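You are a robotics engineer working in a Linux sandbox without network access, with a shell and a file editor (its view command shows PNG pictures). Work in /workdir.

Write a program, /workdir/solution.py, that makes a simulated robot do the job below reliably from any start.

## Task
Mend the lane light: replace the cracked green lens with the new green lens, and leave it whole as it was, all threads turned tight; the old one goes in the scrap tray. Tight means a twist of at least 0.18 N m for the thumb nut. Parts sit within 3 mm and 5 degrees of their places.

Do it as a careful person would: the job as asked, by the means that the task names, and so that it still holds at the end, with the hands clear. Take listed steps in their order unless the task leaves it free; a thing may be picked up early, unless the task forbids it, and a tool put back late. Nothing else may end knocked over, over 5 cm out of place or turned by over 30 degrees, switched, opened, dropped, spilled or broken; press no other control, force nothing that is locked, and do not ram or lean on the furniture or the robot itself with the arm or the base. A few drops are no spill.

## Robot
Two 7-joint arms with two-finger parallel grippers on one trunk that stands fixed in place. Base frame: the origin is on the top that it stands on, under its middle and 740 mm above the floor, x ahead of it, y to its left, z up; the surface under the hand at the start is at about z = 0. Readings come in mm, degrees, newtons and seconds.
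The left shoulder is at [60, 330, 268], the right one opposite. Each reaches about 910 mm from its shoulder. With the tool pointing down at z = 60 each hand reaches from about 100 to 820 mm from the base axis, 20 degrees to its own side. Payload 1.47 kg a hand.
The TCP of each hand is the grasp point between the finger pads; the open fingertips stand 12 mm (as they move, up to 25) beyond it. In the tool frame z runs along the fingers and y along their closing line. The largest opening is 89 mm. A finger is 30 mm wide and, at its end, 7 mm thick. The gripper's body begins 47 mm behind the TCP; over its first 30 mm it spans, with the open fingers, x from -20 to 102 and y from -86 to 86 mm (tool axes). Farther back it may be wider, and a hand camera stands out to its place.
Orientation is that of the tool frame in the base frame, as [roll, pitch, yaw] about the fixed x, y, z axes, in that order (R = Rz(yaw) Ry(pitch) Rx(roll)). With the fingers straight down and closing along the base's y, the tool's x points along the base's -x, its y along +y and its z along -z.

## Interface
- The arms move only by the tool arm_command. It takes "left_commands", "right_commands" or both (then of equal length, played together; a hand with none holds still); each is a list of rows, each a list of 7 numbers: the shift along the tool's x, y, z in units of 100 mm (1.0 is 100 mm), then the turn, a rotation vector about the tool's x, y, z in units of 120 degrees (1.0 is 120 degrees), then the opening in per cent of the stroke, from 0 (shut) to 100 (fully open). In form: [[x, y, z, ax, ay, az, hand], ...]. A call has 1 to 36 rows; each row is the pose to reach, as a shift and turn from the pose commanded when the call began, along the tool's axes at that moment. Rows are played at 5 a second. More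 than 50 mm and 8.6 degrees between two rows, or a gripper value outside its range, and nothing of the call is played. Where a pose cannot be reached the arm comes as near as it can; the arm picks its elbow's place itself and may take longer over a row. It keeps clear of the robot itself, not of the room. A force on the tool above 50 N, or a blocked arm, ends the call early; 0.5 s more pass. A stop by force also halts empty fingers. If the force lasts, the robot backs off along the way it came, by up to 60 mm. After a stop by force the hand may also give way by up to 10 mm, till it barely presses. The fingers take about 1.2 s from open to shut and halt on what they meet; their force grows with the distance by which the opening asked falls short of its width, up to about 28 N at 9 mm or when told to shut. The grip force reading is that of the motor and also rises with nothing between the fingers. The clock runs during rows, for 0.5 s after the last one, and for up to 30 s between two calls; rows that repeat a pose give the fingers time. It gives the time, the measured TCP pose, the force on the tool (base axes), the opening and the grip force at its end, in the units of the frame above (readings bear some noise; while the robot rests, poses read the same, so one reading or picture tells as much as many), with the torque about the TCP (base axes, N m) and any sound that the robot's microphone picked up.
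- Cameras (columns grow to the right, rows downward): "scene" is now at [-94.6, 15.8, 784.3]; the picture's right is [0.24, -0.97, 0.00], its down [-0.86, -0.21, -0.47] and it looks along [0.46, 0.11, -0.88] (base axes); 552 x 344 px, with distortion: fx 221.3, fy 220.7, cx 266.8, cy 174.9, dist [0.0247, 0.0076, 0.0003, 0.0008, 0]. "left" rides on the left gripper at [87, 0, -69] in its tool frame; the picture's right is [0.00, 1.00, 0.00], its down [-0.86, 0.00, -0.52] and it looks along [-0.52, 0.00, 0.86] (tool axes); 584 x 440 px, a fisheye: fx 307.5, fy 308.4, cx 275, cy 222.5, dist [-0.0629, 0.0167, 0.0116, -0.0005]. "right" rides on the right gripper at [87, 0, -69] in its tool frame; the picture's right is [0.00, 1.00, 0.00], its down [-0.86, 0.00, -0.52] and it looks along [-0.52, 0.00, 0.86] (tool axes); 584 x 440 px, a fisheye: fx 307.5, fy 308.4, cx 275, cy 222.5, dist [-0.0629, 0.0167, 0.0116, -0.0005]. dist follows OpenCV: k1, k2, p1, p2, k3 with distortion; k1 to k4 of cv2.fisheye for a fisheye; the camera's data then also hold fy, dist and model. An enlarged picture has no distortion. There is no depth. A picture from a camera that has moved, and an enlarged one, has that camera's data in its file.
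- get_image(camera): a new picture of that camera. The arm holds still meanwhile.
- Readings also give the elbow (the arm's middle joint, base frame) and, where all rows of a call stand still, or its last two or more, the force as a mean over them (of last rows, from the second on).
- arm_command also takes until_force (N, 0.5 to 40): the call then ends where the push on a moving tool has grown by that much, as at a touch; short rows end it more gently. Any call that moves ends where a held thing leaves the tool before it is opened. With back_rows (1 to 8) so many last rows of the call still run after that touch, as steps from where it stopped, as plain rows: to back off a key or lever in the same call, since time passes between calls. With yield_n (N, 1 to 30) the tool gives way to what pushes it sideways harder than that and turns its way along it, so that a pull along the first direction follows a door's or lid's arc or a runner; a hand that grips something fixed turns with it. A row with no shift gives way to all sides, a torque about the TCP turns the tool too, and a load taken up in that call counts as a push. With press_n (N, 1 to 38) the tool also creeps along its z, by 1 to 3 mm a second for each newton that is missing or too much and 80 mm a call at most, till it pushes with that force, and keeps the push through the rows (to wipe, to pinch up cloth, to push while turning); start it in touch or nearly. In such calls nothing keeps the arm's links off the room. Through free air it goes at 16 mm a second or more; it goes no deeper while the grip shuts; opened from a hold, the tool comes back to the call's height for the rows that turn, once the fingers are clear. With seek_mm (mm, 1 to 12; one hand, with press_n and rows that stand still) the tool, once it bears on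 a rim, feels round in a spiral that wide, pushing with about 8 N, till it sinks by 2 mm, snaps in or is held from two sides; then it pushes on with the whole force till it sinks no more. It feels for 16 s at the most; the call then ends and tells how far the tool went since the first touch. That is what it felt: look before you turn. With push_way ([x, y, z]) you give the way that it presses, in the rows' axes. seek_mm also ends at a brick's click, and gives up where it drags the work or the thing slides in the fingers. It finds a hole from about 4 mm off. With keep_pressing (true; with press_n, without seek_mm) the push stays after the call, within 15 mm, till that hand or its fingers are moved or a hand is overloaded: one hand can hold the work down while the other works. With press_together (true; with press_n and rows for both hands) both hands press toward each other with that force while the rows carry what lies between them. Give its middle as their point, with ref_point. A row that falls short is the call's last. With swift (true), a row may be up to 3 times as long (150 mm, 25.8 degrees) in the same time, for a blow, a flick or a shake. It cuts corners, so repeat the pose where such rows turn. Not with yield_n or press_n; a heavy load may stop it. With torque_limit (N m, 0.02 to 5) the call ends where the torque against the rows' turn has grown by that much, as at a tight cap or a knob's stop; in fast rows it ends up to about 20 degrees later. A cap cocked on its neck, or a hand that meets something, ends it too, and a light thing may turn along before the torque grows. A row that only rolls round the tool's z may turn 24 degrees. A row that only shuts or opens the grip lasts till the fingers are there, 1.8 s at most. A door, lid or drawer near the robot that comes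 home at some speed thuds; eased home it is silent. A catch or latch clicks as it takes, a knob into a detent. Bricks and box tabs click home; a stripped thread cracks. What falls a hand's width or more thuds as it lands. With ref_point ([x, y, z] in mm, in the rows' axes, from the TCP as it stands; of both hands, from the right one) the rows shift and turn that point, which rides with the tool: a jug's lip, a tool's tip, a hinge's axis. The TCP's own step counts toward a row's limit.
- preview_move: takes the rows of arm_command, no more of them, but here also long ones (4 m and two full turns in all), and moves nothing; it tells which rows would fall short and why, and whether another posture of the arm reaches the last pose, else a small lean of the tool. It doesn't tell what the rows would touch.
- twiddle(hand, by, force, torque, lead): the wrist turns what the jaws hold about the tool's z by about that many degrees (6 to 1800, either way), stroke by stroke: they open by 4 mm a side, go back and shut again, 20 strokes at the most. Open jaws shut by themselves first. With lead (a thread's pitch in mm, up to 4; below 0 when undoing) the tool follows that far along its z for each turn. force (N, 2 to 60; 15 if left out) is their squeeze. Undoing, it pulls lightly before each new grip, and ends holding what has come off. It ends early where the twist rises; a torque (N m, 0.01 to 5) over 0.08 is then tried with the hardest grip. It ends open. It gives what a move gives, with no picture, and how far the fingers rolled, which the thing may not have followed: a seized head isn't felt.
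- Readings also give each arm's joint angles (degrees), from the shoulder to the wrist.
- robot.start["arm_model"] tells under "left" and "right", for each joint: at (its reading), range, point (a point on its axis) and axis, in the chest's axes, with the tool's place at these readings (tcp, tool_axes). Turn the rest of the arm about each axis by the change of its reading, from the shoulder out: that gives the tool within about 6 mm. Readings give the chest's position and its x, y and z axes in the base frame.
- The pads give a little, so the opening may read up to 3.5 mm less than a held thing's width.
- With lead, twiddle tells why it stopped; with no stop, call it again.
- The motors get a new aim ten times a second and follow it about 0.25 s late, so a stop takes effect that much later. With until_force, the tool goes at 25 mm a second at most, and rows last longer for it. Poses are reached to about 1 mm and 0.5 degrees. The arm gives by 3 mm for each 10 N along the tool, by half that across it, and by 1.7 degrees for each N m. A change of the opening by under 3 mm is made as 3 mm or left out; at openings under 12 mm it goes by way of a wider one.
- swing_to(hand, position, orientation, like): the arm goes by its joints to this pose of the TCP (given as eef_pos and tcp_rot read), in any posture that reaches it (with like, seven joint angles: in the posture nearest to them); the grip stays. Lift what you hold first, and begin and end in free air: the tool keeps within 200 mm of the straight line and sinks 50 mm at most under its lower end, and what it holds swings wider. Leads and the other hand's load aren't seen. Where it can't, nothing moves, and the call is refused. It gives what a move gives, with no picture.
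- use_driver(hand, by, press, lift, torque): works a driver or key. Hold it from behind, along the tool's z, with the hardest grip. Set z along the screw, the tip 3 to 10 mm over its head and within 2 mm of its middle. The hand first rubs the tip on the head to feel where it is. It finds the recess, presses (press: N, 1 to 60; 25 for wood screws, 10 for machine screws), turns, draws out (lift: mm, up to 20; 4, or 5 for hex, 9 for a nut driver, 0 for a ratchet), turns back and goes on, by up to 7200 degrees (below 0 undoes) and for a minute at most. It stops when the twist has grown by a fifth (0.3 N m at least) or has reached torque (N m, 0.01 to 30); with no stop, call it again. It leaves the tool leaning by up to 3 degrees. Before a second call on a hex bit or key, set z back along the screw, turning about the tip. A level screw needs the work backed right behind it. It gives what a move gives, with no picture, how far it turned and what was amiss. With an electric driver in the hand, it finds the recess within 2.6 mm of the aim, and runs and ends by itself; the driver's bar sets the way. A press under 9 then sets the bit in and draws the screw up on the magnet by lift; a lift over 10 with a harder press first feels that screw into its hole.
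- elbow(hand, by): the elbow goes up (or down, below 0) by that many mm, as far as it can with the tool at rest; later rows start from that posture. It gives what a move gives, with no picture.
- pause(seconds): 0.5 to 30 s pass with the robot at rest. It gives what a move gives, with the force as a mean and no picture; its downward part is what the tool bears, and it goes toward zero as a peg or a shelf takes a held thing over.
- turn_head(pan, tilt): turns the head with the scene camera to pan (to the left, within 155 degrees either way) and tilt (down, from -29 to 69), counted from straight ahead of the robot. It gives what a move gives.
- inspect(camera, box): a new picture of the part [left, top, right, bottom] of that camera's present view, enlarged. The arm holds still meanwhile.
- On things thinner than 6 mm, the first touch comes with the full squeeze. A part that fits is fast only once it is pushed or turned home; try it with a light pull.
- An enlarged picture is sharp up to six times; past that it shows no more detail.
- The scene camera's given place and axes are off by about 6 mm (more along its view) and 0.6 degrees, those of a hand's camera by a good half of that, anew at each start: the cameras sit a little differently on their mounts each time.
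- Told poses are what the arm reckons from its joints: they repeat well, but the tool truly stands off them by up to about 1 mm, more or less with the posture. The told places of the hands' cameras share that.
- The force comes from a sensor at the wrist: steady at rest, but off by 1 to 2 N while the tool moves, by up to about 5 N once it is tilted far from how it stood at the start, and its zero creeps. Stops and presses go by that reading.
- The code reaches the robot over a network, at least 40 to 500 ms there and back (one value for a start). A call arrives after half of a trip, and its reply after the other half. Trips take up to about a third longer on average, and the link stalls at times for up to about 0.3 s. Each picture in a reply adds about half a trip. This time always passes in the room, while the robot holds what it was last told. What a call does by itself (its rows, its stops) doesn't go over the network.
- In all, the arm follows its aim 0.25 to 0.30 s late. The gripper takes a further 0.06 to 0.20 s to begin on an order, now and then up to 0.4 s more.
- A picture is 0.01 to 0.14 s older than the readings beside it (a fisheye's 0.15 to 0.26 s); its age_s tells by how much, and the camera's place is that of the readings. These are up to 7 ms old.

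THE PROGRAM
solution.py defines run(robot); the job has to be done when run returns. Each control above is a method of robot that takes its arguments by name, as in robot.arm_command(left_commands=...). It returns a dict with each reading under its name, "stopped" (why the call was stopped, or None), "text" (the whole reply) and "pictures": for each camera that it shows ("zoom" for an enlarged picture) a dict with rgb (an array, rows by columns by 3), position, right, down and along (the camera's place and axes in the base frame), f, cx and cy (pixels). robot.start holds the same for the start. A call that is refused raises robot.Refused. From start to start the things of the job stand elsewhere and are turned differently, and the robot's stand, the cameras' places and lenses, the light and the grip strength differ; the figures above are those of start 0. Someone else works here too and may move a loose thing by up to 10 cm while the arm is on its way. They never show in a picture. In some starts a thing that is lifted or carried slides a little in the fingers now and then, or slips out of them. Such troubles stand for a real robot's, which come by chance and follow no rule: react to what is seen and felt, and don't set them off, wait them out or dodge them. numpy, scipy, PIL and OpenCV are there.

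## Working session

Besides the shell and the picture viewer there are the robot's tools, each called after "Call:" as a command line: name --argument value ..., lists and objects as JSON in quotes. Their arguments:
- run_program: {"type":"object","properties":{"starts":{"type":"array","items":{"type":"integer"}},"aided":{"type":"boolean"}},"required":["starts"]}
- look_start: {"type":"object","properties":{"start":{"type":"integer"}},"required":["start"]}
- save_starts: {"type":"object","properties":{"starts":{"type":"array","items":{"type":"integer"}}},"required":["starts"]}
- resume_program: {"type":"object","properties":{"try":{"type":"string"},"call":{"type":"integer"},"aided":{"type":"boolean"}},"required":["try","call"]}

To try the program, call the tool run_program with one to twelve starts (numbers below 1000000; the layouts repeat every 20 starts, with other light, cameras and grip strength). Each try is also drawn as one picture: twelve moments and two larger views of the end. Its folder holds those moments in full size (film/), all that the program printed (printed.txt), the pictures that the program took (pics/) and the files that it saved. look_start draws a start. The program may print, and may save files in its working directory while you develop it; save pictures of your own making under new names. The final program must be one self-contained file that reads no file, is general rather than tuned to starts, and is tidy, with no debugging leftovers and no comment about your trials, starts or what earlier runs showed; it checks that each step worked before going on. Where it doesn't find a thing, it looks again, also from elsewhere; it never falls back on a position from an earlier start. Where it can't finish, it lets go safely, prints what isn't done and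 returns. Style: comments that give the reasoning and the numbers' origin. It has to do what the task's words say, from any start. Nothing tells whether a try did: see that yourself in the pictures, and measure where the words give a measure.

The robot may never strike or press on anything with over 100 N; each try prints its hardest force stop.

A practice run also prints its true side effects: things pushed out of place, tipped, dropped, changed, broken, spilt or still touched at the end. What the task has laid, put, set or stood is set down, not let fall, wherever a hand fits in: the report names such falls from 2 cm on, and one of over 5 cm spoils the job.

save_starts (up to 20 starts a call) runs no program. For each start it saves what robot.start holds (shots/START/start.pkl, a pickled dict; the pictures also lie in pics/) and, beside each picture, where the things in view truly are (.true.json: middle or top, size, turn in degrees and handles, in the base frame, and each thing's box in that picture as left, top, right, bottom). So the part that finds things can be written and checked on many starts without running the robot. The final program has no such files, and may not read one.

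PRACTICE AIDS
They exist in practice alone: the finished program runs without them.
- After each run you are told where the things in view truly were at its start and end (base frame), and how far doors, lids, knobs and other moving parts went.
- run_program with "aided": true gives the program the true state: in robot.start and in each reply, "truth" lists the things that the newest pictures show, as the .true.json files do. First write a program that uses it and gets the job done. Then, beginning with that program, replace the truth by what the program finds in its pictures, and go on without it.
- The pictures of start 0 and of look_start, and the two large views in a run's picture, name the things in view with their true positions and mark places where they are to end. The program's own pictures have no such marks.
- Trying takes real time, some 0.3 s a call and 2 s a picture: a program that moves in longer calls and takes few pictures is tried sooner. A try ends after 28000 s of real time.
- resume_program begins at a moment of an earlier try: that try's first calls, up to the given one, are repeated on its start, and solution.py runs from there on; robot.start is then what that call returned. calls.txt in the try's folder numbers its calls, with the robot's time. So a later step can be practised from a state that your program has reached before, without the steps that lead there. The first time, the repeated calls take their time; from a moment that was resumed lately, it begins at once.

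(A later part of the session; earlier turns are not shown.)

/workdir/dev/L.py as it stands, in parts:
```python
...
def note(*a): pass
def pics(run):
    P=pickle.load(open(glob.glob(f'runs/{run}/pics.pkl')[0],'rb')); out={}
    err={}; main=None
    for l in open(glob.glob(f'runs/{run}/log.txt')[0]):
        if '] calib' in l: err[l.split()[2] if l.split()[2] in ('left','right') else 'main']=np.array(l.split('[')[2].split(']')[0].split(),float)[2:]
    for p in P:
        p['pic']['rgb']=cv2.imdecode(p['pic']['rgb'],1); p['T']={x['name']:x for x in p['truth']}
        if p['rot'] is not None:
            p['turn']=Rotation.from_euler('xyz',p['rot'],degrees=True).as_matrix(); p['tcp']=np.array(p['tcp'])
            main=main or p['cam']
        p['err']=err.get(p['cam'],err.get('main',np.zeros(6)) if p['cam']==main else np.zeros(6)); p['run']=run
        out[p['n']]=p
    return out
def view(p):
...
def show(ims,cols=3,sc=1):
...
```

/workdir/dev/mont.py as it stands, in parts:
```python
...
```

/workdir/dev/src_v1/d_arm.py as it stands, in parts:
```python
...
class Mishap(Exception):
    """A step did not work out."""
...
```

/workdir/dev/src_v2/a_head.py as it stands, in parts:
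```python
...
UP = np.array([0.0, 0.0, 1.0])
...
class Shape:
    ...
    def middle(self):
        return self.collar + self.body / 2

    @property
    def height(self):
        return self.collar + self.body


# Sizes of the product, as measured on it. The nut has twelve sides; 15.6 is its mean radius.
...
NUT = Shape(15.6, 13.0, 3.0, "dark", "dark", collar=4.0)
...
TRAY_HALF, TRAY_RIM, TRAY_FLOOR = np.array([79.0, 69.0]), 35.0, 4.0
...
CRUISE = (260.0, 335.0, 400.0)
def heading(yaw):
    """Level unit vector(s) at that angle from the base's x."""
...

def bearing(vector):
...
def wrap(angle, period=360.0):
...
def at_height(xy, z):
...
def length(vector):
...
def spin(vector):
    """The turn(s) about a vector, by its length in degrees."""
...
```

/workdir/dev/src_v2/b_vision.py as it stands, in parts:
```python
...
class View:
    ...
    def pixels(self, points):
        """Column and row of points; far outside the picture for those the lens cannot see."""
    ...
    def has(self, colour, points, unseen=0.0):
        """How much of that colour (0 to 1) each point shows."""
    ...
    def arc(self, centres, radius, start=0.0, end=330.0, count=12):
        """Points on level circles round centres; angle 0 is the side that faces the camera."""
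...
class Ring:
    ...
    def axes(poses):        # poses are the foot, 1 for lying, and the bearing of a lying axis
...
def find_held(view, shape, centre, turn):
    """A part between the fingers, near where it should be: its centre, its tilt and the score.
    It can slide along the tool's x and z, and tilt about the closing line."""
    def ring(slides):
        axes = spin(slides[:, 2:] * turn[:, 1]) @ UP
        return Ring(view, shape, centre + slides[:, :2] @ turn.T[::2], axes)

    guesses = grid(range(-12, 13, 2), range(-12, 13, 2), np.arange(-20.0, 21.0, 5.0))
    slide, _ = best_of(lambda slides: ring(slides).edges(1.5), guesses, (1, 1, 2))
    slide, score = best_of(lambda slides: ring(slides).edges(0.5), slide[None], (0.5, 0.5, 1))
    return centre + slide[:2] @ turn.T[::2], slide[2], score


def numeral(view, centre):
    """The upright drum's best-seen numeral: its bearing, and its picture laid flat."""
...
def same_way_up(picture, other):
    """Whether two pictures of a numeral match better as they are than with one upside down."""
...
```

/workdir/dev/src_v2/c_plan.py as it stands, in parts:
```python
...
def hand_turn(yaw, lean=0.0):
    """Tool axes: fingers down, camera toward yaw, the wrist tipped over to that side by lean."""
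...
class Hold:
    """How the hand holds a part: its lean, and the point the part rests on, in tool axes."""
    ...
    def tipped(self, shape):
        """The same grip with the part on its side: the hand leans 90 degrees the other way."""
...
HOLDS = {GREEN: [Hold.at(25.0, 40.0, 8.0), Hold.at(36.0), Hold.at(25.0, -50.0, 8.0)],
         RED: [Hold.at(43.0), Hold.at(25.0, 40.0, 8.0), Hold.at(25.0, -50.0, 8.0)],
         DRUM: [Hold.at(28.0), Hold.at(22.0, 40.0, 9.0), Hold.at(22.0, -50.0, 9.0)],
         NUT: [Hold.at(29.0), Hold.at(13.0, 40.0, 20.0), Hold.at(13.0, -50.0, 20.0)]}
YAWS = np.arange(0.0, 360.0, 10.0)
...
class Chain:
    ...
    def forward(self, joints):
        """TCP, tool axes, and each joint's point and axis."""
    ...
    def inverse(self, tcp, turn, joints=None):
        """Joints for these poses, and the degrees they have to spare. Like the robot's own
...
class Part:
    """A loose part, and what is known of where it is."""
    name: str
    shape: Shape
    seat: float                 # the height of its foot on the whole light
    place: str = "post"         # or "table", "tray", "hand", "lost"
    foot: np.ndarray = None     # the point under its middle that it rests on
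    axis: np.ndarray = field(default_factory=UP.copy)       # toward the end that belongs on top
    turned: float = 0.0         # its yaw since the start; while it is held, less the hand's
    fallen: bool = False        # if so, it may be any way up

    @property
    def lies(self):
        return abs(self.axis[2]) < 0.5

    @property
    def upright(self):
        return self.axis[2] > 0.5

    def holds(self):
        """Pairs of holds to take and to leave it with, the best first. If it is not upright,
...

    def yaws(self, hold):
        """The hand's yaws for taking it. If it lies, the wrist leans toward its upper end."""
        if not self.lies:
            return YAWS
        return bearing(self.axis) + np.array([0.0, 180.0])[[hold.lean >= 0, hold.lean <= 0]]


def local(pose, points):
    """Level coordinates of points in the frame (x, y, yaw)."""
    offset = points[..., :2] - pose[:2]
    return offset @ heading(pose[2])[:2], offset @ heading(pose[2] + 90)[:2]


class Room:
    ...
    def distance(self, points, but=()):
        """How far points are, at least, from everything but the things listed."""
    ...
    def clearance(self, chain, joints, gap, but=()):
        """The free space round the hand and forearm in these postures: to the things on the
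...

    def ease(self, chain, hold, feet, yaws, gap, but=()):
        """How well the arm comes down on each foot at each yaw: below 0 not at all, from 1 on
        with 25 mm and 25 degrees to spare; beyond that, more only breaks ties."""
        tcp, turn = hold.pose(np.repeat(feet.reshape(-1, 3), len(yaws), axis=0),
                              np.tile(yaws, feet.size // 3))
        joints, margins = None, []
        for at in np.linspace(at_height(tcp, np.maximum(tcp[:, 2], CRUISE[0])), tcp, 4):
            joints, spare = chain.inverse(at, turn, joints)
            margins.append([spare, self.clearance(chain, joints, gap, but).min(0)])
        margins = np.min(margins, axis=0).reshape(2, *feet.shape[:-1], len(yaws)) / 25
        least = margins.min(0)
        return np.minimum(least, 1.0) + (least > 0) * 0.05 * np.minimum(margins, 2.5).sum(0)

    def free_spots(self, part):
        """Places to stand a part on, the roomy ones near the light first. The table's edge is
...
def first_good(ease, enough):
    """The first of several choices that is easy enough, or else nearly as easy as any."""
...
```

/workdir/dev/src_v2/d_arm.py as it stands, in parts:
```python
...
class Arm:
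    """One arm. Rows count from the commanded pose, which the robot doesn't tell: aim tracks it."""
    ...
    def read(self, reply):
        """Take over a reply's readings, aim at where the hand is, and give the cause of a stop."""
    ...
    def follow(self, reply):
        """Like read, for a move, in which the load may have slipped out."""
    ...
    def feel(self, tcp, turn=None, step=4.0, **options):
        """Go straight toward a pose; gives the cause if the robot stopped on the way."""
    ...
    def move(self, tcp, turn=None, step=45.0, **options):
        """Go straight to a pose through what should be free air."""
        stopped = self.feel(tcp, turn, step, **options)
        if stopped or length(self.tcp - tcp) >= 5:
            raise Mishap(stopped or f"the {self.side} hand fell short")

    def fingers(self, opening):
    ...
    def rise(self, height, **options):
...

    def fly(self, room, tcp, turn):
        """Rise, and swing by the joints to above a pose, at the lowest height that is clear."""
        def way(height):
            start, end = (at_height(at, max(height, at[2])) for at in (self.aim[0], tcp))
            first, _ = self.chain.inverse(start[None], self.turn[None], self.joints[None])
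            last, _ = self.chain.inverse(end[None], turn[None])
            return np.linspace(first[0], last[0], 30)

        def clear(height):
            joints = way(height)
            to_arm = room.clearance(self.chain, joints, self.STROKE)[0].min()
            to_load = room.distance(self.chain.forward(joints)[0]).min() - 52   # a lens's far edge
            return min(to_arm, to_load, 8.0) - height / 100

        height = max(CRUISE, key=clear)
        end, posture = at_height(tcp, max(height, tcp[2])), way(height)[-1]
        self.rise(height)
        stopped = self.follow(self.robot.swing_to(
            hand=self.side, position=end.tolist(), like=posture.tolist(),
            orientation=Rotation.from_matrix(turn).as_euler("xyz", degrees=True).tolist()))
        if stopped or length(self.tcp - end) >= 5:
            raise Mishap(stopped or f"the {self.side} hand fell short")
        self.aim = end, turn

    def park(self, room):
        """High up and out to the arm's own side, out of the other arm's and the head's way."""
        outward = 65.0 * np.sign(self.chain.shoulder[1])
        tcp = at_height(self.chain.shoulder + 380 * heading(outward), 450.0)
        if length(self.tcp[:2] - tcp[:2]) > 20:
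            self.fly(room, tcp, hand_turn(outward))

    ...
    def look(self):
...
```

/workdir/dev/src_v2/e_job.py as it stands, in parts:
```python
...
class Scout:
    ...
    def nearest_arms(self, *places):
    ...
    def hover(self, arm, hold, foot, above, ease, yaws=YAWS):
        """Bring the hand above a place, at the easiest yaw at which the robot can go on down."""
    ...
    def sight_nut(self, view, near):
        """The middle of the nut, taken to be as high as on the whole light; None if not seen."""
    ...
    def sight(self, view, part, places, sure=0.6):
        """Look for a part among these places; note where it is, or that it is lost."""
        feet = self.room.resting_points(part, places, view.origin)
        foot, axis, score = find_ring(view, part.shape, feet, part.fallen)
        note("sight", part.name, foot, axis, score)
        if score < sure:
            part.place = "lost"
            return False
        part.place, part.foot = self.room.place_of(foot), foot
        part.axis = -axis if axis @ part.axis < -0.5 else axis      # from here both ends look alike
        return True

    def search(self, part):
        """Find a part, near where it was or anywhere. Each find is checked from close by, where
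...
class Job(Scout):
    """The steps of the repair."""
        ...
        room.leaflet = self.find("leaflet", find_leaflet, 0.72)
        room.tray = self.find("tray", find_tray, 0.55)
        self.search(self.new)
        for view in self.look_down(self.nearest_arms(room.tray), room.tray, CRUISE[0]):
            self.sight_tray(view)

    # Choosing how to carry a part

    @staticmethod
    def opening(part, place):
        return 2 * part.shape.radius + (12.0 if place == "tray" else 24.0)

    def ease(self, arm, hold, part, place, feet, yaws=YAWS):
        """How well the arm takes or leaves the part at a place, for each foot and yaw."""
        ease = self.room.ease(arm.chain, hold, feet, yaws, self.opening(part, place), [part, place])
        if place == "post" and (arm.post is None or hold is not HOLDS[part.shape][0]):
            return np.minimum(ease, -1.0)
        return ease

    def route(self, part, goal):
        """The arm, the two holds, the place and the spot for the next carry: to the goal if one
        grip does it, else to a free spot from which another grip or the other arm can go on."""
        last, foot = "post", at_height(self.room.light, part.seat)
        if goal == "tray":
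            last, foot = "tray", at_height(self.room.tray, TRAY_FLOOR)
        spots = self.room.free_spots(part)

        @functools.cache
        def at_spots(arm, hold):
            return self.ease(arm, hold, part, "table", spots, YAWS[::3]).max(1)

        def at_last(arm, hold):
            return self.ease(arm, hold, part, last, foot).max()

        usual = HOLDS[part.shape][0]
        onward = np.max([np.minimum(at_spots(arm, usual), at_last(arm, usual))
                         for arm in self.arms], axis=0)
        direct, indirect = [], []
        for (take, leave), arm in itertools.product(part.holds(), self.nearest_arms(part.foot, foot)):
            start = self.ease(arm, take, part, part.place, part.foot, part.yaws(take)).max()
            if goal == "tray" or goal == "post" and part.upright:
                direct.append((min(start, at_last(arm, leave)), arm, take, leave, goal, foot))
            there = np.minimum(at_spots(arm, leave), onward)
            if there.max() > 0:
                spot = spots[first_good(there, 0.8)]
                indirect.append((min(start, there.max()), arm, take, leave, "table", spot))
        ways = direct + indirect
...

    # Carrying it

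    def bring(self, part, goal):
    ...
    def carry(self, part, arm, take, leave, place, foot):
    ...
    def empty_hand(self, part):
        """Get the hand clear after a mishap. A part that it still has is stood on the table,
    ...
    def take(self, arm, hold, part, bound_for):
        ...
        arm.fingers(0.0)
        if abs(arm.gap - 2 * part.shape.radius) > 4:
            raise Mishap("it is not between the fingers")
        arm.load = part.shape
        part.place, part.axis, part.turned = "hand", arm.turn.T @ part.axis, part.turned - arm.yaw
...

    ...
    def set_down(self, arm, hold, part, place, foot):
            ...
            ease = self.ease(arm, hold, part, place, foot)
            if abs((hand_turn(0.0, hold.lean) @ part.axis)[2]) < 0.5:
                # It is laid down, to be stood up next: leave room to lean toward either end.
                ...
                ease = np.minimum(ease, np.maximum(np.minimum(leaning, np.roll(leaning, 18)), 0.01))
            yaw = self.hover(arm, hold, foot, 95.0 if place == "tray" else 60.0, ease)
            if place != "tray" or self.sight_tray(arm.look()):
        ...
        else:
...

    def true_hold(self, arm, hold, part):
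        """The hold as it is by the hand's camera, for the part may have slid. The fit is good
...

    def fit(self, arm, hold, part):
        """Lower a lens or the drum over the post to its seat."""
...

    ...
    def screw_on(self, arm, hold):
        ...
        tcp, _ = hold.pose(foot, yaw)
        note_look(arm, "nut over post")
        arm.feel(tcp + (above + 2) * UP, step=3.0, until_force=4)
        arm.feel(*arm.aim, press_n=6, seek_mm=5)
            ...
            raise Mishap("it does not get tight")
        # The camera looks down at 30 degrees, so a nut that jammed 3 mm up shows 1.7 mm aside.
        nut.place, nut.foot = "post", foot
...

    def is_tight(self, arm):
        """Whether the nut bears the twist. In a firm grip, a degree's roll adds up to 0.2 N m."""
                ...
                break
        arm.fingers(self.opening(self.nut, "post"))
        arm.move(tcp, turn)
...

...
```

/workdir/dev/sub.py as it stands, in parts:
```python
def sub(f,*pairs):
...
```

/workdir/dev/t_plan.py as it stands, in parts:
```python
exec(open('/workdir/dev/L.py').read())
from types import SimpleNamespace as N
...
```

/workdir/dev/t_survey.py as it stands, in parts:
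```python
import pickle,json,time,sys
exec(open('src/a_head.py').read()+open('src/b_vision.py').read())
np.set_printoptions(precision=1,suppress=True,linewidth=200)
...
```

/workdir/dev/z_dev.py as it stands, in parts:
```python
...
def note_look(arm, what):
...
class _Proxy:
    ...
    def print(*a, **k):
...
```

```bash
cd /workdir && python - <<'E'
import sys; sys.path.insert(0,'dev')
from sub import sub
sub('src/d_arm.py',('    def fly(self','    def park(self'),'''    def swing(self, tcp, turn, posture):
        stopped = self.follow(self.robot.swing_to(
            hand=self.side, position=tcp.tolist(), like=posture.tolist(),
            orientation=Rotation.from_matrix(turn).as_euler("xyz", degrees=True).tolist()))
        self.expect(tcp, stopped)
        self.aim = tcp, turn

    def fly(self, room, tcp, turn):
        """Rise, and swing by the joints to above a pose, at the lowest height that is clear."""
        def way(height):
            start, end = (at_height(at, max(height, at[2])) for at in (self.aim[0], tcp))
            first, _ = self.chain.inverse(start[None], self.turn[None], self.joints[None])
            last, _ = self.chain.inverse(end[None], turn[None])
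            return np.linspace(first[0], last[0], 31)

        def clear(height):
            joints = way(height)
            to_arm = room.clearance(self.chain, joints, self.STROKE)[0].min()
            to_load = room.distance(self.chain.forward(joints)[0]).min() - 52   # a lens's far edge
            return min(to_arm, to_load, 8.0) - height / 100

        height = max(CRUISE, key=clear)
        postures = way(height)
        path, turns, _, _ = self.chain.forward(postures)
        self.rise(height)
        # A swing may stray 200 mm from the straight line, so a wide arc is made in two.
        if length(path[15] - (path[0] + path[-1]) / 2) > 130:
            self.swing(path[15], turns[15], postures[15])
        self.swing(at_height(tcp, max(height, tcp[2])), turn, postures[-1])

''',
'''        stopped = self.feel(tcp, turn, step, **options)
        if stopped or length(self.tcp - tcp) >= 5:
            raise Mishap(stopped or f"the {self.side} hand fell short")
''','''        self.expect(tcp, self.feel(tcp, turn, step, **options))

    def expect(self, tcp, stopped):
        if stopped or length(self.tcp - tcp) >= 5:
            raise Mishap(f"the {self.side} hand " + ("met something" if stopped else "fell short"))
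''')
sub('src/e_job.py',('        # The camera looks down at 30','    def is_tight'),'''        # The camera looks down on the nut at 45 degrees: if that jammed higher up, it seems
        # to be farther off by as much.
        nut.place, nut.foot = "post", foot
        middle = self.sight_nut(arm.look(), arm.post)
        note("final nut", None if middle is None else local(np.array([*arm.post, arm.yaw + 180]), middle))
        if middle is None or (foot - middle) @ heading(arm.yaw) > 2.2:
            raise Mishap("it is not down on the drum")
        arm.rise(CRUISE[0])

''')
E
cat > dev/x_drop.py <<'E'

# ---- dev: let parts fall on purpose
_rng = [None]; _left = [6]
_feel = Arm.feel
def _dropfeel(self, tcp, turn=None, step=4.0, **o):
    if _rng[0] is None: _rng[0] = np.random.default_rng(int(abs(sum(self.robot.start["pictures"]["scene"]["position"]) * 1000)))
    r = _rng[0]
    if self.load and _left[0] and "press_n" not in o and length(tcp - self.aim[0]) > 10 and r.random() < (0.08 if "until_force" in o else 0.22):
        _left[0] -= 1
        at = self.aim[0] + r.uniform(0.1, 1) * (tcp - self.aim[0])
        _feel(self, at, None, step, **o)
        note("DROP at", self.tcp)
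        load, self.load = self.load, None
        self.opening = float(self.gap) + 10
        side = heading(r.uniform(0, 360)) * r.uniform(0, 60) * (self.tcp[2] > 225)
        _feel(self, self.aim[0] + side, self.aim[1] @ spin(np.array([0, r.uniform(-25, 25) * (self.tcp[2] > 225), 0])), 15.0)
        self.opening = 0.0
        _feel(self, *self.aim)
        self.load = load
        raise Mishap("it slipped out of the fingers")
    return _feel(self, tcp, turn, step, **o)
Arm.feel = _dropfeel
E
cat > dev/x_tip.py <<'E'

# ---- dev: tip parts over on purpose
_bring = Job.bring
def _tipbring(self, part, goal):
    r = self.__dict__.setdefault("_r", np.random.default_rng(int(abs(sum(self.robot.start["pictures"]["scene"]["position"]) * 1000))))
    if goal == "post":
        n = 1 if part.shape.height > 40 else r.integers(1, 3)
        part.axis, part.fallen = -UP, True
        note("TIP", part.name, n)
        for _ in range(6):
            try:
                self.carry(part, *self.route(part, "table"))
            except Mishap as m:
                note("TIPFAIL", m); self.empty_hand(part)
                if part.place == "lost": self.search(part)
            if (part.lies if n == 1 else part.upright): break
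        part.place, part.axis = "lost", UP
        note("TIPPED")
    _bring(self, part, goal)
Job.bring = _tipbring
E
dev/build.sh dev dev/x_tip.py
```

```text
1372 solution.py
```

Call:
run_program --starts '[0,1,2,7,10,11]' --aided true

```text
start 0: the program ran to its end; ended at 1116 s after 558 calls; force stops 0; side effects: none; picture: runs/013_start0/film.png
truly, at the start (base frame, mm): green lens middle [241.0, -101.0, 21.0], turned -176.0 degrees; red lens middle [310.0, 30.0, 119.0], turned -90.0 degrees; number drum middle [310.0, 30.0, 155.0], turned -90.0 degrees; thumb nut middle [310.0, 30.0, 178.0], turned -90.0 degrees; cracked green lens middle [310.0, 30.0, 77.0], turned -90.0 degrees; scrap tray top [310.0, 340.0, 4.0], turned -90.0 degrees; leaflet middle [513.0, -147.0, 133.0], turned -103.0 degrees
truly, at the end (base frame, mm): green lens middle [310.0, 31.0, 77.0], turned -14.0 degrees; red lens middle [185.0, -94.0, 28.0], turned -90.0 degrees; number drum middle [285.0, -220.0, 15.0], turned -160.0 degrees; thumb nut middle [486.0, 180.0, 9.0], turned -21.0 degrees; cracked green lens middle [310.0, 339.0, 25.0], turned -20.0 degrees; scrap tray top [310.0, 340.0, 4.0], turned -90.0 degrees
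Stopped: the red lens could not be brought to the post. Not done: fit the red lens; fit the number drum; screw on the thumb nut; take the hands away.

start 1: the program ran to its end; ended at 521 s after 175 calls; force stops 0; side effects: none; picture: runs/013_start1/film.png
truly, at the start (base frame, mm): green lens middle [260.0, -115.0, 21.0], turned -134.0 degrees; red lens middle [310.0, -20.0, 119.0], turned -90.0 degrees; number drum middle [310.0, -20.0, 155.0], turned -90.0 degrees; thumb nut middle [310.0, -20.0, 178.0], turned -90.0 degrees; cracked green lens middle [310.0, -20.0, 77.0], turned -90.0 degrees; scrap tray top [310.0, 290.0, 4.0], turned -90.0 degrees; leaflet middle [544.0, -201.0, 133.0], turned -74.0 degrees; scrap tray middle [310.0, 290.0, 18.0], turned -90.0 degrees
truly, at the end (base frame, mm): green lens middle [535.0, 97.0, 28.0], turned -90.0 degrees; red lens middle [160.0, -44.0, 21.0], turned -129.0 degrees; number drum middle [185.0, 105.0, 15.0], turned -20.0 degrees; thumb nut middle [435.0, 105.0, 9.0], turned 94.0 degrees; cracked green lens middle [311.0, 291.0, 25.0], turned -130.0 degrees; scrap tray top [310.0, 290.0, 4.0], turned -90.0 degrees
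The new lens: no hand finds a free way for it.
The new lens: no hand finds a free way for it.
The new lens: no hand finds a free way for it.
The new lens: no hand finds a free way for it.
The new lens: no hand finds a free way for it.
The new lens: no hand finds a free way for it.
The new lens: no hand finds a free way for it.
The new lens: no hand finds a free way for it.
The new lens: no hand finds a free way for it.
The new lens: no hand finds a free way for it.
The new lens: no hand finds a free way for it.
The new lens: no hand finds a free way for it.
Stopped: the new lens could not be brought to the post. Not done: fit the new lens; fit the red lens; fit the number drum; screw on the thumb nut; take the hands away.

start 2: the program ran to its end; ended at 1053 s after 498 calls; force stops 0; side effects: none; picture: runs/013_start2/film.png
truly, at the start (base frame, mm): green lens middle [303.0, 15.0, 21.0], turned -92.0 degrees; red lens middle [260.0, -70.0, 119.0], turned -90.0 degrees; number drum middle [260.0, -70.0, 155.0], turned -90.0 degrees; thumb nut middle [260.0, -70.0, 178.0], turned -90.0 degrees; cracked green lens middle [260.0, -70.0, 77.0], turned -90.0 degrees; scrap tray top [260.0, 240.0, 4.0], turned -90.0 degrees; leaflet middle [461.0, -280.0, 133.0], turned -87.0 degrees
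truly, at the end (base frame, mm): green lens middle [261.0, 80.0, 27.0], turned -100.0 degrees; red lens middle [411.0, 155.0, 21.0], turned 20.0 degrees; number drum middle [160.0, 55.0, 15.0], turned -70.0 degrees; thumb nut middle [435.0, 55.0, 9.0], turned 105.0 degrees; cracked green lens middle [258.0, 240.0, 25.0], turned -1.0 degrees; scrap tray top [260.0, 240.0, 4.0], turned -90.0 degrees
Stopped: the new lens could not be brought to the post. Not done: fit the new lens; fit the red lens; fit the number drum; screw on the thumb nut; take the hands away.

start 7: the program ran to its end; ended at 1201 s after 498 calls; force stops 0; side effects: none; picture: runs/013_start7/film.png
truly, at the start (base frame, mm): green lens middle [191.0, 21.0, 21.0], turned 60.0 degrees; red lens middle [310.0, 30.0, 119.0], turned -90.0 degrees; number drum middle [310.0, 30.0, 155.0], turned -90.0 degrees; thumb nut middle [310.0, 30.0, 178.0], turned -90.0 degrees; cracked green lens middle [310.0, 30.0, 77.0], turned -90.0 degrees; scrap tray top [310.0, 340.0, 4.0], turned -90.0 degrees; leaflet middle [509.0, -74.0, 133.0], turned -80.0 degrees; scrap tray middle [310.0, 340.0, 18.0], turned -90.0 degrees
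truly, at the end (base frame, mm): green lens middle [160.0, 106.0, 27.0], turned -90.0 degrees; red lens middle [486.0, 256.0, 21.0], turned 140.0 degrees; number drum middle [312.0, -220.0, 15.0], turned 70.0 degrees; thumb nut middle [236.0, -120.0, 9.0], turned 176.0 degrees; cracked green lens middle [310.0, 340.0, 25.0], turned 10.0 degrees; scrap tray top [310.0, 340.0, 4.0], turned -90.0 degrees
Stopped: the new lens could not be brought to the post. Not done: fit the new lens; fit the red lens; fit the number drum; screw on the thumb nut; take the hands away.

start 10: the program ran to its end; ended at 1165 s after 433 calls; force stops 0; side effects: none; picture: runs/013_start10/film.png
truly, at the start (base frame, mm): green lens middle [318.0, -315.0, 21.0], turned 158.0 degrees; red lens middle [310.0, -120.0, 119.0], turned -90.0 degrees; number drum middle [310.0, -120.0, 155.0], turned -90.0 degrees; thumb nut middle [310.0, -120.0, 178.0], turned -90.0 degrees; cracked green lens middle [310.0, -120.0, 77.0], turned -90.0 degrees; scrap tray top [310.0, 190.0, 4.0], turned -90.0 degrees; scrap tray middle [310.0, 190.0, 18.0], turned -90.0 degrees
truly, at the end (base frame, mm): green lens middle [311.0, -120.0, 77.0], turned -115.0 degrees; red lens middle [310.0, -120.0, 119.0], turned 119.0 degrees; number drum middle [310.0, -120.0, 155.0], turned -90.0 degrees; thumb nut middle [310.0, -120.0, 178.0], turned -133.0 degrees; cracked green lens middle [309.0, 189.0, 25.0], turned -120.0 degrees; scrap tray top [310.0, 190.0, 4.0], turned -90.0 degrees
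The number drum: it is upside down.
The number drum: it does not go down to its seat.
Done: the new lens is in, the nut is tight and the cracked lens is in the tray.

start 11: the program ran to its end; ended at 1238 s after 437 calls; force stops 0; side effects: none; picture: runs/013_start11/film.png
truly, at the start (base frame, mm): green lens middle [445.0, -146.0, 21.0], turned 115.0 degrees; red lens middle [310.0, -170.0, 119.0], turned -90.0 degrees; number drum middle [310.0, -170.0, 155.0], turned -90.0 degrees; thumb nut middle [310.0, -170.0, 178.0], turned -90.0 degrees; cracked green lens middle [310.0, -170.0, 77.0], turned -90.0 degrees; scrap tray top [310.0, 140.0, 4.0], turned -90.0 degrees; scrap tray middle [310.0, 140.0, 18.0], turned -90.0 degrees; leaflet middle [601.0, -370.0, 133.0], turned -90.0 degrees
truly, at the end (base frame, mm): green lens middle [310.0, -169.0, 77.0], turned -55.0 degrees; red lens middle [310.0, -170.0, 119.0], turned -155.0 degrees; number drum middle [310.0, -171.0, 155.0], turned -90.0 degrees; thumb nut middle [310.0, -170.0, 178.0], turned -50.0 degrees; cracked green lens middle [312.0, 140.0, 25.0], turned 30.0 degrees; scrap tray top [310.0, 140.0, 4.0], turned -90.0 degrees
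The thumb nut: it slipped out of the fingers.
The number drum: it is upside down.
Done: the new lens is in, the nut is tight and the cracked lens is in the tray.
```

```bash
cd /workdir && for s in 0 1 2 7; do echo == $s; grep -E "^\[[0-9]+\] (ways|route|TIP|sight)" runs/013_start$s/log.txt | awk '/TIPPED/{buf=""; n=0} {if(n++<9) buf=buf"\n"$0} END{print buf}' | sed -E 's/ +/ /g' | cut -c1-140; done; for s in 10 11; do echo == $s; grep -E "^\[[0-9]+\] (route|TIP|sight|PRINT|numeral|held|final|nut on|set down|seat|cone|  +truth (thumb|number))" runs/013_start$s/log.txt | sed -n '/TIP number/,$p' | sed -E 's/ +/ /g; s/^\[[0-9]+\] //; s/number |thumb //' | cut -c1-100; done
```

```text
== 0

[534] TIPPED
[544] sight red lens [181.76 -94.07 0. ] [-0.5 0.87 0. ] 0.88
[545] sight red lens [182.74 -94.55 0. ] [-0.49 0.87 0. ] 0.86
[545] ways [-0.56 -0.28 -0.02 0.26 0.02 1.19] 0
[545] route red lens left 0.0 0.0 table [185.09 -94.84 0. ]
[558] sight red lens [184.01 -95.3 0. ] [-0.5 0.87 0. ] 0.95
[579] ways [-0.75 -2.8 -0.4 -1.88 0.02 1.19] 0
[579] route red lens left 0.0 0.0 table [185.09 -94.84 0. ]
[583] sight red lens [184.72 -94.36 0. ] [ 1. -0.01 0. ] 0.95
== 1

[460] TIPPED
[471] sight new lens [536.05 97.52 0. ] [1. 0.01 0. ] 0.87
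[474] sight new lens [535.85 96.78 0. ] [1. 0.01 0. ] 0.9
[474] ways [-3.96 -3.96 -3.96 -3.96 -0.05 -0.05] 0
[479] ways [-3.96 -3.96 -3.96 -3.96 -0.05 -0.05] 0
[482] ways [-3.96 -3.96 -3.96 -3.96 -0.05 -0.05] 0
[485] ways [-3.96 -3.96 -3.96 -3.96 -0.05 -0.05] 0
[488] ways [-3.96 -3.96 -3.96 -3.96 -0.05 -0.05] 0
[492] ways [-3.96 -3.96 -3.96 -3.96 -0.05 -0.05] 0
== 2

[432] TIPPED
[443] sight new lens [261.28 82.42 0. ] [-0.94 0.35 0. ] 0.88
[445] sight new lens [261.19 82.02 0. ] [-0.94 0.35 0. ] 0.87
[445] ways [-0.48 -0.49 -0.57 0.39 0.88 0.91] 0
[445] route new lens left 0.0 0.0 table [260.02 79.91 0. ]
[453] sight new lens [261.44 81.94 0. ] [-0.94 0.35 0. ] 0.95
[474] ways [ 0.3 -0.63 0.26 0.34 0.87 0.91] 0
[474] route new lens left 0.0 0.0 table [260.02 79.91 0. ]
[478] sight new lens [261.16 86.09 0. ] [-0.98 0.18 0. ] 0.95
== 7

[477] TIPPED
[490] sight new lens [ 336.65 -122.44 0. ] [1. 0. 0.] 0.88
[493] sight new lens [ 336.47 -122.95 0. ] [1. 0. 0.] 0.9
[493] ways [-2.12 -2.12 -1.92 -1.92 0.63 0.7 ] 0
[493] route new lens right 0.0 0.0 table [160.24 104.93 0. ]
[506] sight new lens [ 336.35 -123.64 0. ] [1. 0. 0.] 0.95
[534] ways [-0.55 -3.53 -0.28 -2.52 -0.04 1.15] 0
[534] route new lens right 0.0 0.0 table [160.24 104.93 0. ]
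[539] sight new lens [161.24 102.07 0. ] [1. 0. 0.] 0.95
== 10
TIP drum 2
route drum right 40.0 -50.0 table [ 384.51 -269.8 0. ]
sight drum [183.7 4.79 0. ] [0. 0. 1.] 0.96
set down [ 0.64 -0.34 -0.59]
route drum right -50.0 40.0 table [ 384.51 -269.8 0. ]
truth drum [385.0, -270.0, 28.0] -20.0 90
sight drum [ 385.55 -270.54 0. ] [0.34 0.94 0. ] 0.92
set down [0.81 0.13 0.21]
TIPPED
sight drum [ 384.39 -269.33 0. ] [0. 0. 1.] 0.99
sight drum [ 384.15 -269.54 0. ] [0. 0. 1.] 0.98
route drum right 0.0 0.0 post [ 309.51 -119.8 140. ]
sight drum [ 384.6 -269.13 0. ] [0. 0. 1.] 0.95
truth drum [311.0, -120.0, 214.0] 69.0 180
held [ 0.22 -0. 1.2 ] -0.23 0.82
numeral 0.82 0.96
PRINT The drum: it is upside down.
set down [0.89 0.2 0.6 ]
route drum right 40.0 -50.0 table [ 384.51 -269.8 0. ]
sight drum [ 385.33 -268.46 0. ] [0. 0. 1.] 0.95
set down [ 1.14 -0.04 -0.89]
route drum right -50.0 40.0 table [ 384.51 -269.8 0. ]
truth drum [387.0, -270.0, 27.0] 160.0 90
sight drum [ 385.93 -270.17 0. ] [0.35 0.94 0. ] 0.94
set down [ 0.71 -0.27 0.31]
route drum right 0.0 0.0 post [ 309.51 -119.8 140. ]
truth drum [385.0, -269.0, 15.0] 125.0 0
sight drum [ 384.06 -269.16 0. ] [0. 0. 1.] 0.95
truth drum [310.0, -121.0, 214.0] -86.0 0
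held [1.15 0. 0.64] -6.24 0.7
numeral 0.98 0.82
cone [ 0.67 0.11 12.66]
seat [ 0.57 0.11 12.16]
PRINT The drum: it does not go down to its seat.
set down [ 0.29 -0.5 0.2 ]
route drum right 0.0 0.0 post [ 309.51 -119.8 140. ]
truth drum [385.0, -270.0, 15.0] 155.0 0
sight drum [ 384.64 -269.41 0. ] [0. 0. 1.] 0.96
truth drum [310.0, -120.0, 214.0] -90.0 0
held [-0.17 -0. 1.25] -1.08 0.76
numeral 0.96 0.77
cone [-0.31 -0.2 12.3 ]
seat [ 0.79 0.6 -0.1 ]
TIP nut 2
route nut right 40.0 -50.0 table [ 384.51 -269.8 0. ]
truth drum [310.0, -120.0, 155.0] -90.0 0
sight nut [434.16 5.32 0. ] [0. 0. 1.] 0.98
set down [ 0.68 -0.56 0.44]
route nut right -50.0 40.0 table [ 384.51 -269.8 0. ]
truth nut [386.0, -268.0, 15.0] 160.0 90
sight nut [ 384.95 -269.73 0. ] [0.35 0.94 0. ] 0.96
set down [ 0.09 -0.02 0.68]
TIPPED
truth nut [385.0, -267.0, 9.0] -174.0 180
sight nut [ 384.81 -266.02 0. ] [0. 0. 1.] 0.96
sight nut [ 384.93 -265.71 0. ] [0. 0. 1.] 0.97
route nut right 0.0 0.0 post [ 309.51 -119.8 170. ]
sight nut [ 385.07 -264.95 0. ] [0. 0. 1.] 0.99
truth nut [310.0, -122.0, 207.0] -144.0 180
nut on [0.09 1.6 0.5 ]
truth nut [310.0, -120.0, 178.0] -133.0 180
final nut (np.float64(-2.380784989746711), np.float64(-0.23362047888412318))
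PRINT Done: the new lens is in, the nut is tight and the cracked lens is in the tray.
== 11
TIP drum 2
route drum right 40.0 -50.0 table [434.84 -45.18 0. ]
sight drum [184.25 -44.86 0. ] [0. 0. 1.] 0.95
set down [ 0.16 1.08 -1.79]
route drum right -50.0 40.0 table [159.84 -95.18 0. ]
truth drum [435.0, -45.0, 27.0] 0.0 90
sight drum [434.55 -44.54 0. ] [0.01 1. 0. ] 0.93
set down [0.03 0.46 1.01]
TIPPED
sight drum [157.68 -94.11 0. ] [0. 0. 1.] 0.99
sight drum [158.17 -95.35 0. ] [0. 0. 1.] 0.99
route drum left 0.0 0.0 post [ 309.84 -170.18 140. ]
sight drum [158.31 -96.33 0. ] [0. 0. 1.] 0.97
truth drum [309.0, -170.0, 214.0] -55.0 180
held [ 1.64 -0. -3.01] 0.67 0.77
numeral 0.84 0.98
PRINT The drum: it is upside down.
set down [ 0.46 -0.52 0.1 ]
route drum right 40.0 -50.0 table [434.84 -45.18 0. ]
sight drum [160.88 -95.44 0. ] [0. 0. 1.] 0.94
set down [-0.24 0.28 -0.89]
route drum right -50.0 40.0 table [159.84 -95.18 0. ]
truth drum [435.0, -45.0, 27.0] 180.0 90
sight drum [434.79 -45.08 0. ] [-0. 1. 0.] 0.93
set down [-0.37 0.16 0.71]
route drum left 0.0 0.0 post [ 309.84 -170.18 140. ]
truth drum [158.0, -97.0, 15.0] -65.0 0
sight drum [157.32 -97.22 0. ] [0. 0. 1.] 0.97
truth drum [311.0, -170.0, 210.0] -85.0 0
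held [0.54 0. 2.75] -0.35 0.77
numeral 0.96 0.83
cone [ 0.01 -0.14 11.85]
seat [ 0.31 -0.54 1.95]
TIP nut 2
route nut right 40.0 -50.0 table [ 384.84 -320.18 0. ]
sight nut [ 385.82 -320.82 0. ] [0. 0. 1.] 0.99
set down [-0.34 0.33 -0.16]
route nut right -50.0 40.0 table [159.84 -95.18 0. ]
sight nut [ 384.69 -319.63 0. ] [0.36 0.93 0. ] 0.96
set down [-0.08 0.32 0.18]
TIPPED
sight nut [159.55 -94.3 0. ] [0. 0. 1.] 0.94
sight nut [160.21 -94.99 0. ] [0. 0. 1.] 0.96
route nut left 0.0 0.0 post [ 309.84 -170.18 170. ]
sight nut [160.77 -94.37 0. ] [0. 0. 1.] 0.98
nut on [ 0.49 0.3 -0.8 ]
truth drum [310.0, -171.0, 155.0] -90.0 0
truth nut [310.0, -170.0, 178.0] -50.0 180
final nut (np.float64(-0.6855782907525003), np.float64(0.4002804760678599))
PRINT Done: the new lens is in, the nut is tight and the cracked lens is in the tray.
```

```bash
cd /workdir && cat > dev/t_nut.py <<'E'
exec(open('/workdir/dev/L.py').read())
ims=[]
for run in ['013_start10','013_start11','012_start3','012_start9']:
    P=pics(run); L=open(f'runs/{run}/log.txt').read().split('\n')
    i=max(i for i,l in enumerate(L) if 'nut over post' in l); n=int(L[i+1].split('#')[1].split()[0])
    ks=list(P); k=ks.index(n)
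    for m in ks[k-1:k+2]:
        p=P[m]; v=view(p); c=np.array(p['T']['thumb nut']['centre']) if 'thumb nut' in p['T'] else p['tcp']-(20 if m>=n else 115)*UP
        u=v.pixels(c).astype(int); K=3; ims.append((cv2.resize(np.clip(p['pic']['rgb'][u[1]-55:u[1]+55,u[0]-55:u[0]+55]*1.6,0,255).astype(np.uint8),None,fx=K,fy=K,interpolation=cv2.INTER_CUBIC),f'{run} {m}'))
show([ims[i] for i in (0,3,6,9,1,4,7,10,2,5,8,11)],4)
E
python dev/t_nut.py
```

```text
(no output)
```

View /workdir/dev/v.png

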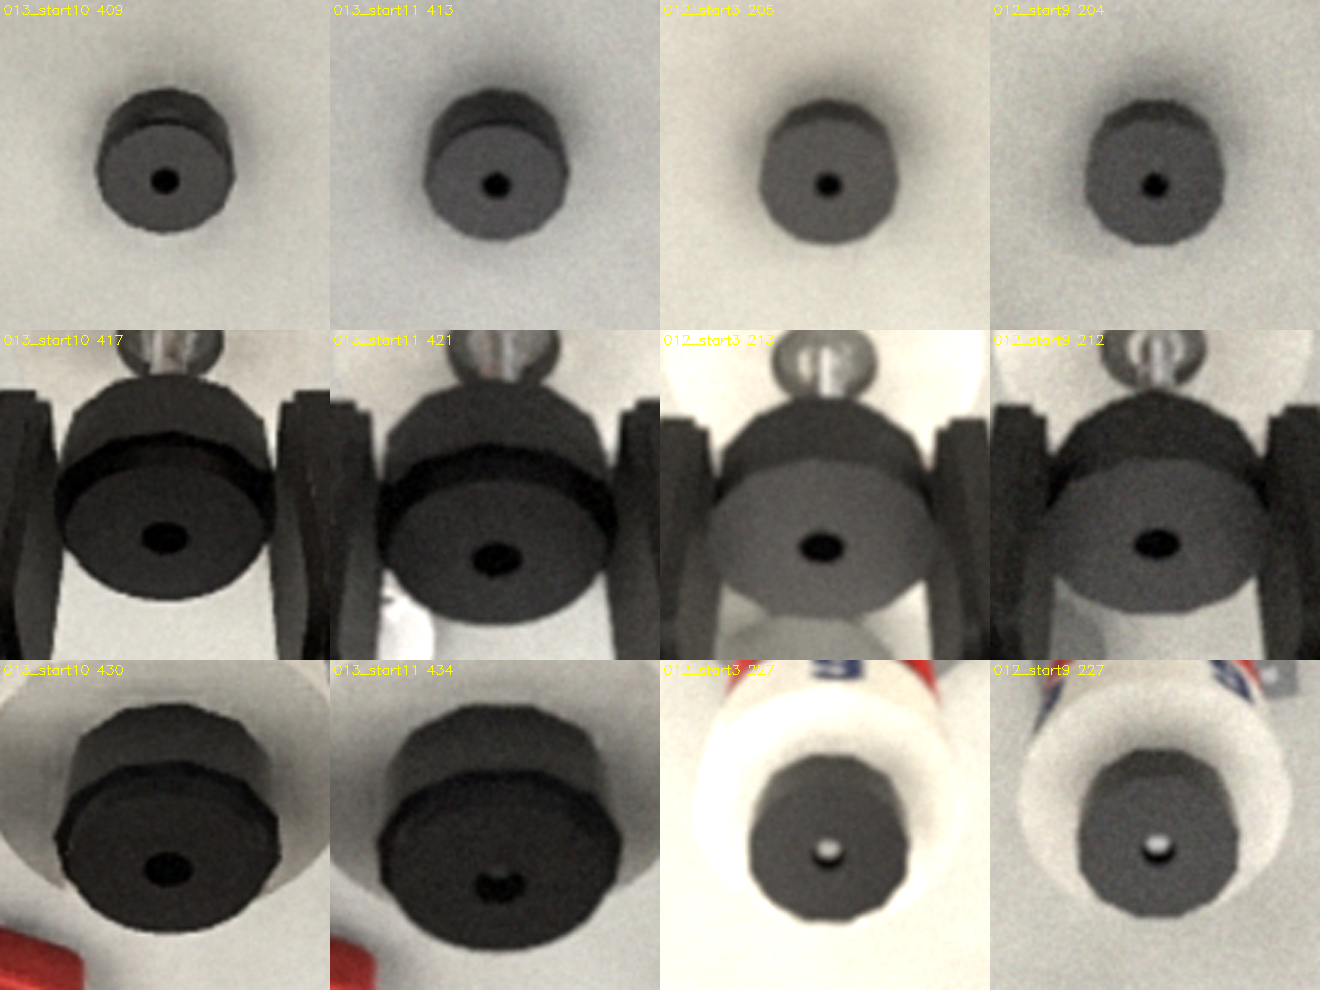

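```bash
cd /workdir && python - <<'E'
import sys; sys.path.insert(0,'dev')
from sub import sub
open('src/b_vision.py','a').write('''

def collar_on_top(view, top):
    """Whether the held nut is upside down. The step of its collar then shows as a band, 3 mm
    wide, that is darker than both the face and the side."""
    steps = np.arange(-8.0, 11.0, 0.5)[:, None] * heading(bearing(view.origin - top))
    light = np.median(view.has("light", view.arc(top + steps, NUT.radius, -40, 40, 31)), axis=1)
    note("collar", np.max(np.minimum(light[:-16], light[16:]) / light[8:-8]))
    return np.any(np.minimum(light[:-16], light[16:]) > 1.25 * light[8:-8])
''')
sub('src/b_vision.py','''where it should be: its centre, its tilt and the score.
    It can slide''','''where it should be: its centre and the score.
    It can slide''','return centre + slide[:2] @ turn.T[::2], slide[2], score','note("tilt", slide[2])\n    return centre + slide[:2] @ turn.T[::2], score')
sub('src/a_head.py','''        return self.collar + self.body
''','''        return self.collar + self.body

    @property
    def opening(self):
        """How wide the fingers come down round it: its place is known to about 2 mm."""
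        return 2 * self.radius + 15.0
''')
sub('src/c_plan.py','# if so, it may be any way up','# if so, it is not known which end is which',
'        return self.axis[2] > 0.5\n','        return not self.lies and (self.fallen or self.axis[2] > 0)\n',
('    def yaws(self, hold)','def local('),'''    def yaws(self, hold):
        """The hand's yaws for taking it. If it lies, an upright hand takes it by its sides or
        by its faces; a hand that is to stand it up leans toward the end that goes on top."""
        if not self.lies:
            return YAWS
        step = 90.0 if hold.lean == 0 else 180.0 if self.fallen else 360.0
        return bearing(self.axis) + 180.0 * (hold.lean < 0) + np.arange(0.0, 360.0, step)


''',
'''            margins.append([spare, self.clearance(chain, joints, gap, but).min(0)])
        margins = np.min(margins, axis=0).reshape(2, *feet.shape[:-1], len(yaws)) / 25
''','''            # The balls stand some 5 mm proud of the real hand.
            margins.append([spare / 25, (self.clearance(chain, joints, gap, but).min(0) + 5) / 30])
        margins = np.min(margins, axis=0).reshape(2, *feet.shape[:-1], len(yaws))
''')
s=open('src/e_job.py').read()
import re
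s=s.replace('self.opening(self.nut, "post")','NUT.opening'); s=re.sub(r'self\.opening\(part, [^)]*\)','part.shape.opening',s); open('src/e_job.py','w').write(s)
sub('src/e_job.py',('    @staticmethod\n    def opening','    def ease('),'',
'feet, part.fallen)','feet, part.fallen or part.lies)',
('    def route(self','    # Carrying it'),'''    def stand_up_ease(self, part, feet, bearings):
        """How well the part could be stood up, lying there with its upper end toward these."""
        return np.max([self.ease(arm, hold.tipped(part.shape), part, "table", feet,
                                 bearings + 180.0 * (hold.lean > 0))
                       for arm in self.arms for hold in HOLDS[part.shape] if hold.lean], axis=0)

    def route(self, part, goal):
        """The arm, the two holds, the place and the spot for the next carry: to the goal if one
        grip does it, else to a free spot from which another grip or the other arm can go on."""
        last, foot = "post", at_height(self.room.light, part.seat)
        if goal == "tray":
            last, foot = "tray", at_height(self.room.tray, TRAY_FLOOR)
        spots = self.room.free_spots(part)

        def at_spots(arm, hold):
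            return self.ease(arm, hold, part, "table", spots, YAWS[::3]).max(1)

        def at_last(arm, hold):
            return self.ease(arm, hold, part, last, foot).max()

        usual = HOLDS[part.shape][0]
        onward = np.max([np.minimum(at_spots(arm, usual), at_last(arm, usual))
                         for arm in self.arms], axis=0)
        if not part.upright:
            onward = np.minimum(onward, self.stand_up_ease(part, spots, YAWS[::3]).max(1))
        direct, indirect = [], []
        for (take, leave), arm in itertools.product(part.holds(), self.nearest_arms(part.foot, foot)):
            start = self.ease(arm, take, part, part.place, part.foot, part.yaws(take)).max()
            if take is leave and not part.upright:
                start /= 5      # that only makes room for standing it up
            if goal == "tray" or goal == "post" and part.upright:
                direct.append((min(start, at_last(arm, leave)), arm, take, leave, goal, foot))
            there = np.minimum(at_spots(arm, leave), onward)
            if np.any(there > 0):
                spot = spots[first_good(there, 0.8)]
                indirect.append((min(start, there.max()), arm, take, leave, "table", spot))
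        ways = direct + indirect
        note("ways", np.array([way[0] for way in ways]), len(direct))
        return ways[first_good(np.array([way[0] for way in ways]), 0.5)][1:]

''',
'''        if abs(arm.gap - 2 * part.shape.radius) > 4:
            raise Mishap("it is not between the fingers")
        arm.load''','''        by_faces = abs(part.axis @ arm.turn[:, 1]) > 0.5
        if abs(arm.gap - (part.shape.height if by_faces else 2 * part.shape.radius)) > 4.5:
            raise Mishap("it is not between the fingers")
        arm.load''',
('            if abs((hand_turn(0.0, hold.lean) @ part.axis)','            yaw = self.hover(arm, hold, foot, 95.0 if'),'''            axes = hand_turn(YAWS, hold.lean) @ part.axis
            if abs(axes[0, 2]) < 0.5:       # it is laid down so that it can be stood up next
                onward = self.stand_up_ease(part, foot, bearing(axes))
                ease = np.minimum(ease, np.maximum(onward, ease / 100))
''',
('    def true_hold(self','    def fit(self'),'''    @staticmethod
    def check_way_up(arm, part, right):
        part.fallen, part.axis = False, arm.turn.T @ (UP if right else -UP)
        if not right:
            raise Mishap("it is upside down")

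    def true_hold(self, arm, hold, part):
        """The hold as it is by the hand's camera, for the part may have slid or turned. Changes
        within the picture's own error (2.5 mm, 2.5 degrees) are left to the post's cone."""
        view = arm.look()
        meant = arm.tcp + arm.turn @ hold.foot + part.shape.middle * UP
        centre, score = find_held(view, part.shape, meant, arm.turn)
        note("held", arm.turn.T @ (centre - meant), score)
        if score < 0.6 or np.abs(centre - meant).max() < 2.5:
            centre = meant
        if part is self.drum:
            seen, picture = numeral(view, centre)
            if part.fallen:
                self.check_way_up(arm, part, same_way_up(picture, self.numeral[1]))
            slip = wrap(seen - self.numeral[0] - part.turned - arm.yaw, 90.0)
            note("drum slip", slip)
            if abs(slip) > 2.5:
                part.turned += slip
        return Hold(hold.lean, hold.foot + arm.turn.T @ (centre - meant))

''',
'''        note_look(arm, "nut over post")
''','''        note(collar_on_top(arm.look(), arm.tcp + arm.turn @ hold.foot + NUT.height * UP))
        if nut.fallen:
            top = arm.tcp + arm.turn @ hold.foot + NUT.height * UP
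            self.check_way_up(arm, nut, not collar_on_top(arm.look(), top))
''')
sub('dev/x_tip.py','part.axis, part.fallen = -UP, True','part.axis, part.fallen = -UP, False','part.place, part.axis = "lost", UP','part.place, part.axis, part.fallen = "lost", UP, True')
E
cat > dev/t_col.py <<'E'
exec(open('/workdir/dev/L.py').read())
R={0:[],1:[]}
for d in sorted(glob.glob(f'runs/{sys.argv[1]}')):
    for n,p in pics(d[5:]).items():
        t=p['T'].get('thumb nut')
        if p['cam']!='scene' and t and length(np.array(t['centre'])-p['tcp'])<35:
            def note(*a): R[int(t['tilt']>90)].append(round(float(a[1]),2))
            collar_on_top(view(p),p['tcp']-12*UP)
print(sorted(R[0]),sorted(R[1]))
E
python dev/t_col.py '01[123]*'; dev/build.sh dev dev/x_tip.py
```

```text
[0.98, 0.98, 0.98, 0.98, 0.98, 0.98, 0.99, 0.99, 0.99, 0.99, 1.0, 1.0, 1.01, 1.01, 1.02, 1.02, 1.02, 1.02, 1.02, 1.02, 1.02, 1.03, 1.03, 1.03, 1.03, 1.03, 1.03, 1.03, 1.03, 1.03, 1.04, 1.04, 1.04, 1.04, 1.04, 1.04, 1.04, 1.05, 1.05, 1.05, 1.05, 1.05, 1.05, 1.06, 1.06, 1.06, 1.06, 1.07, 1.08, 1.08, 1.08, 1.09, 1.09, 1.12] [1.57, 1.64, 2.59]
1402 solution.py
```

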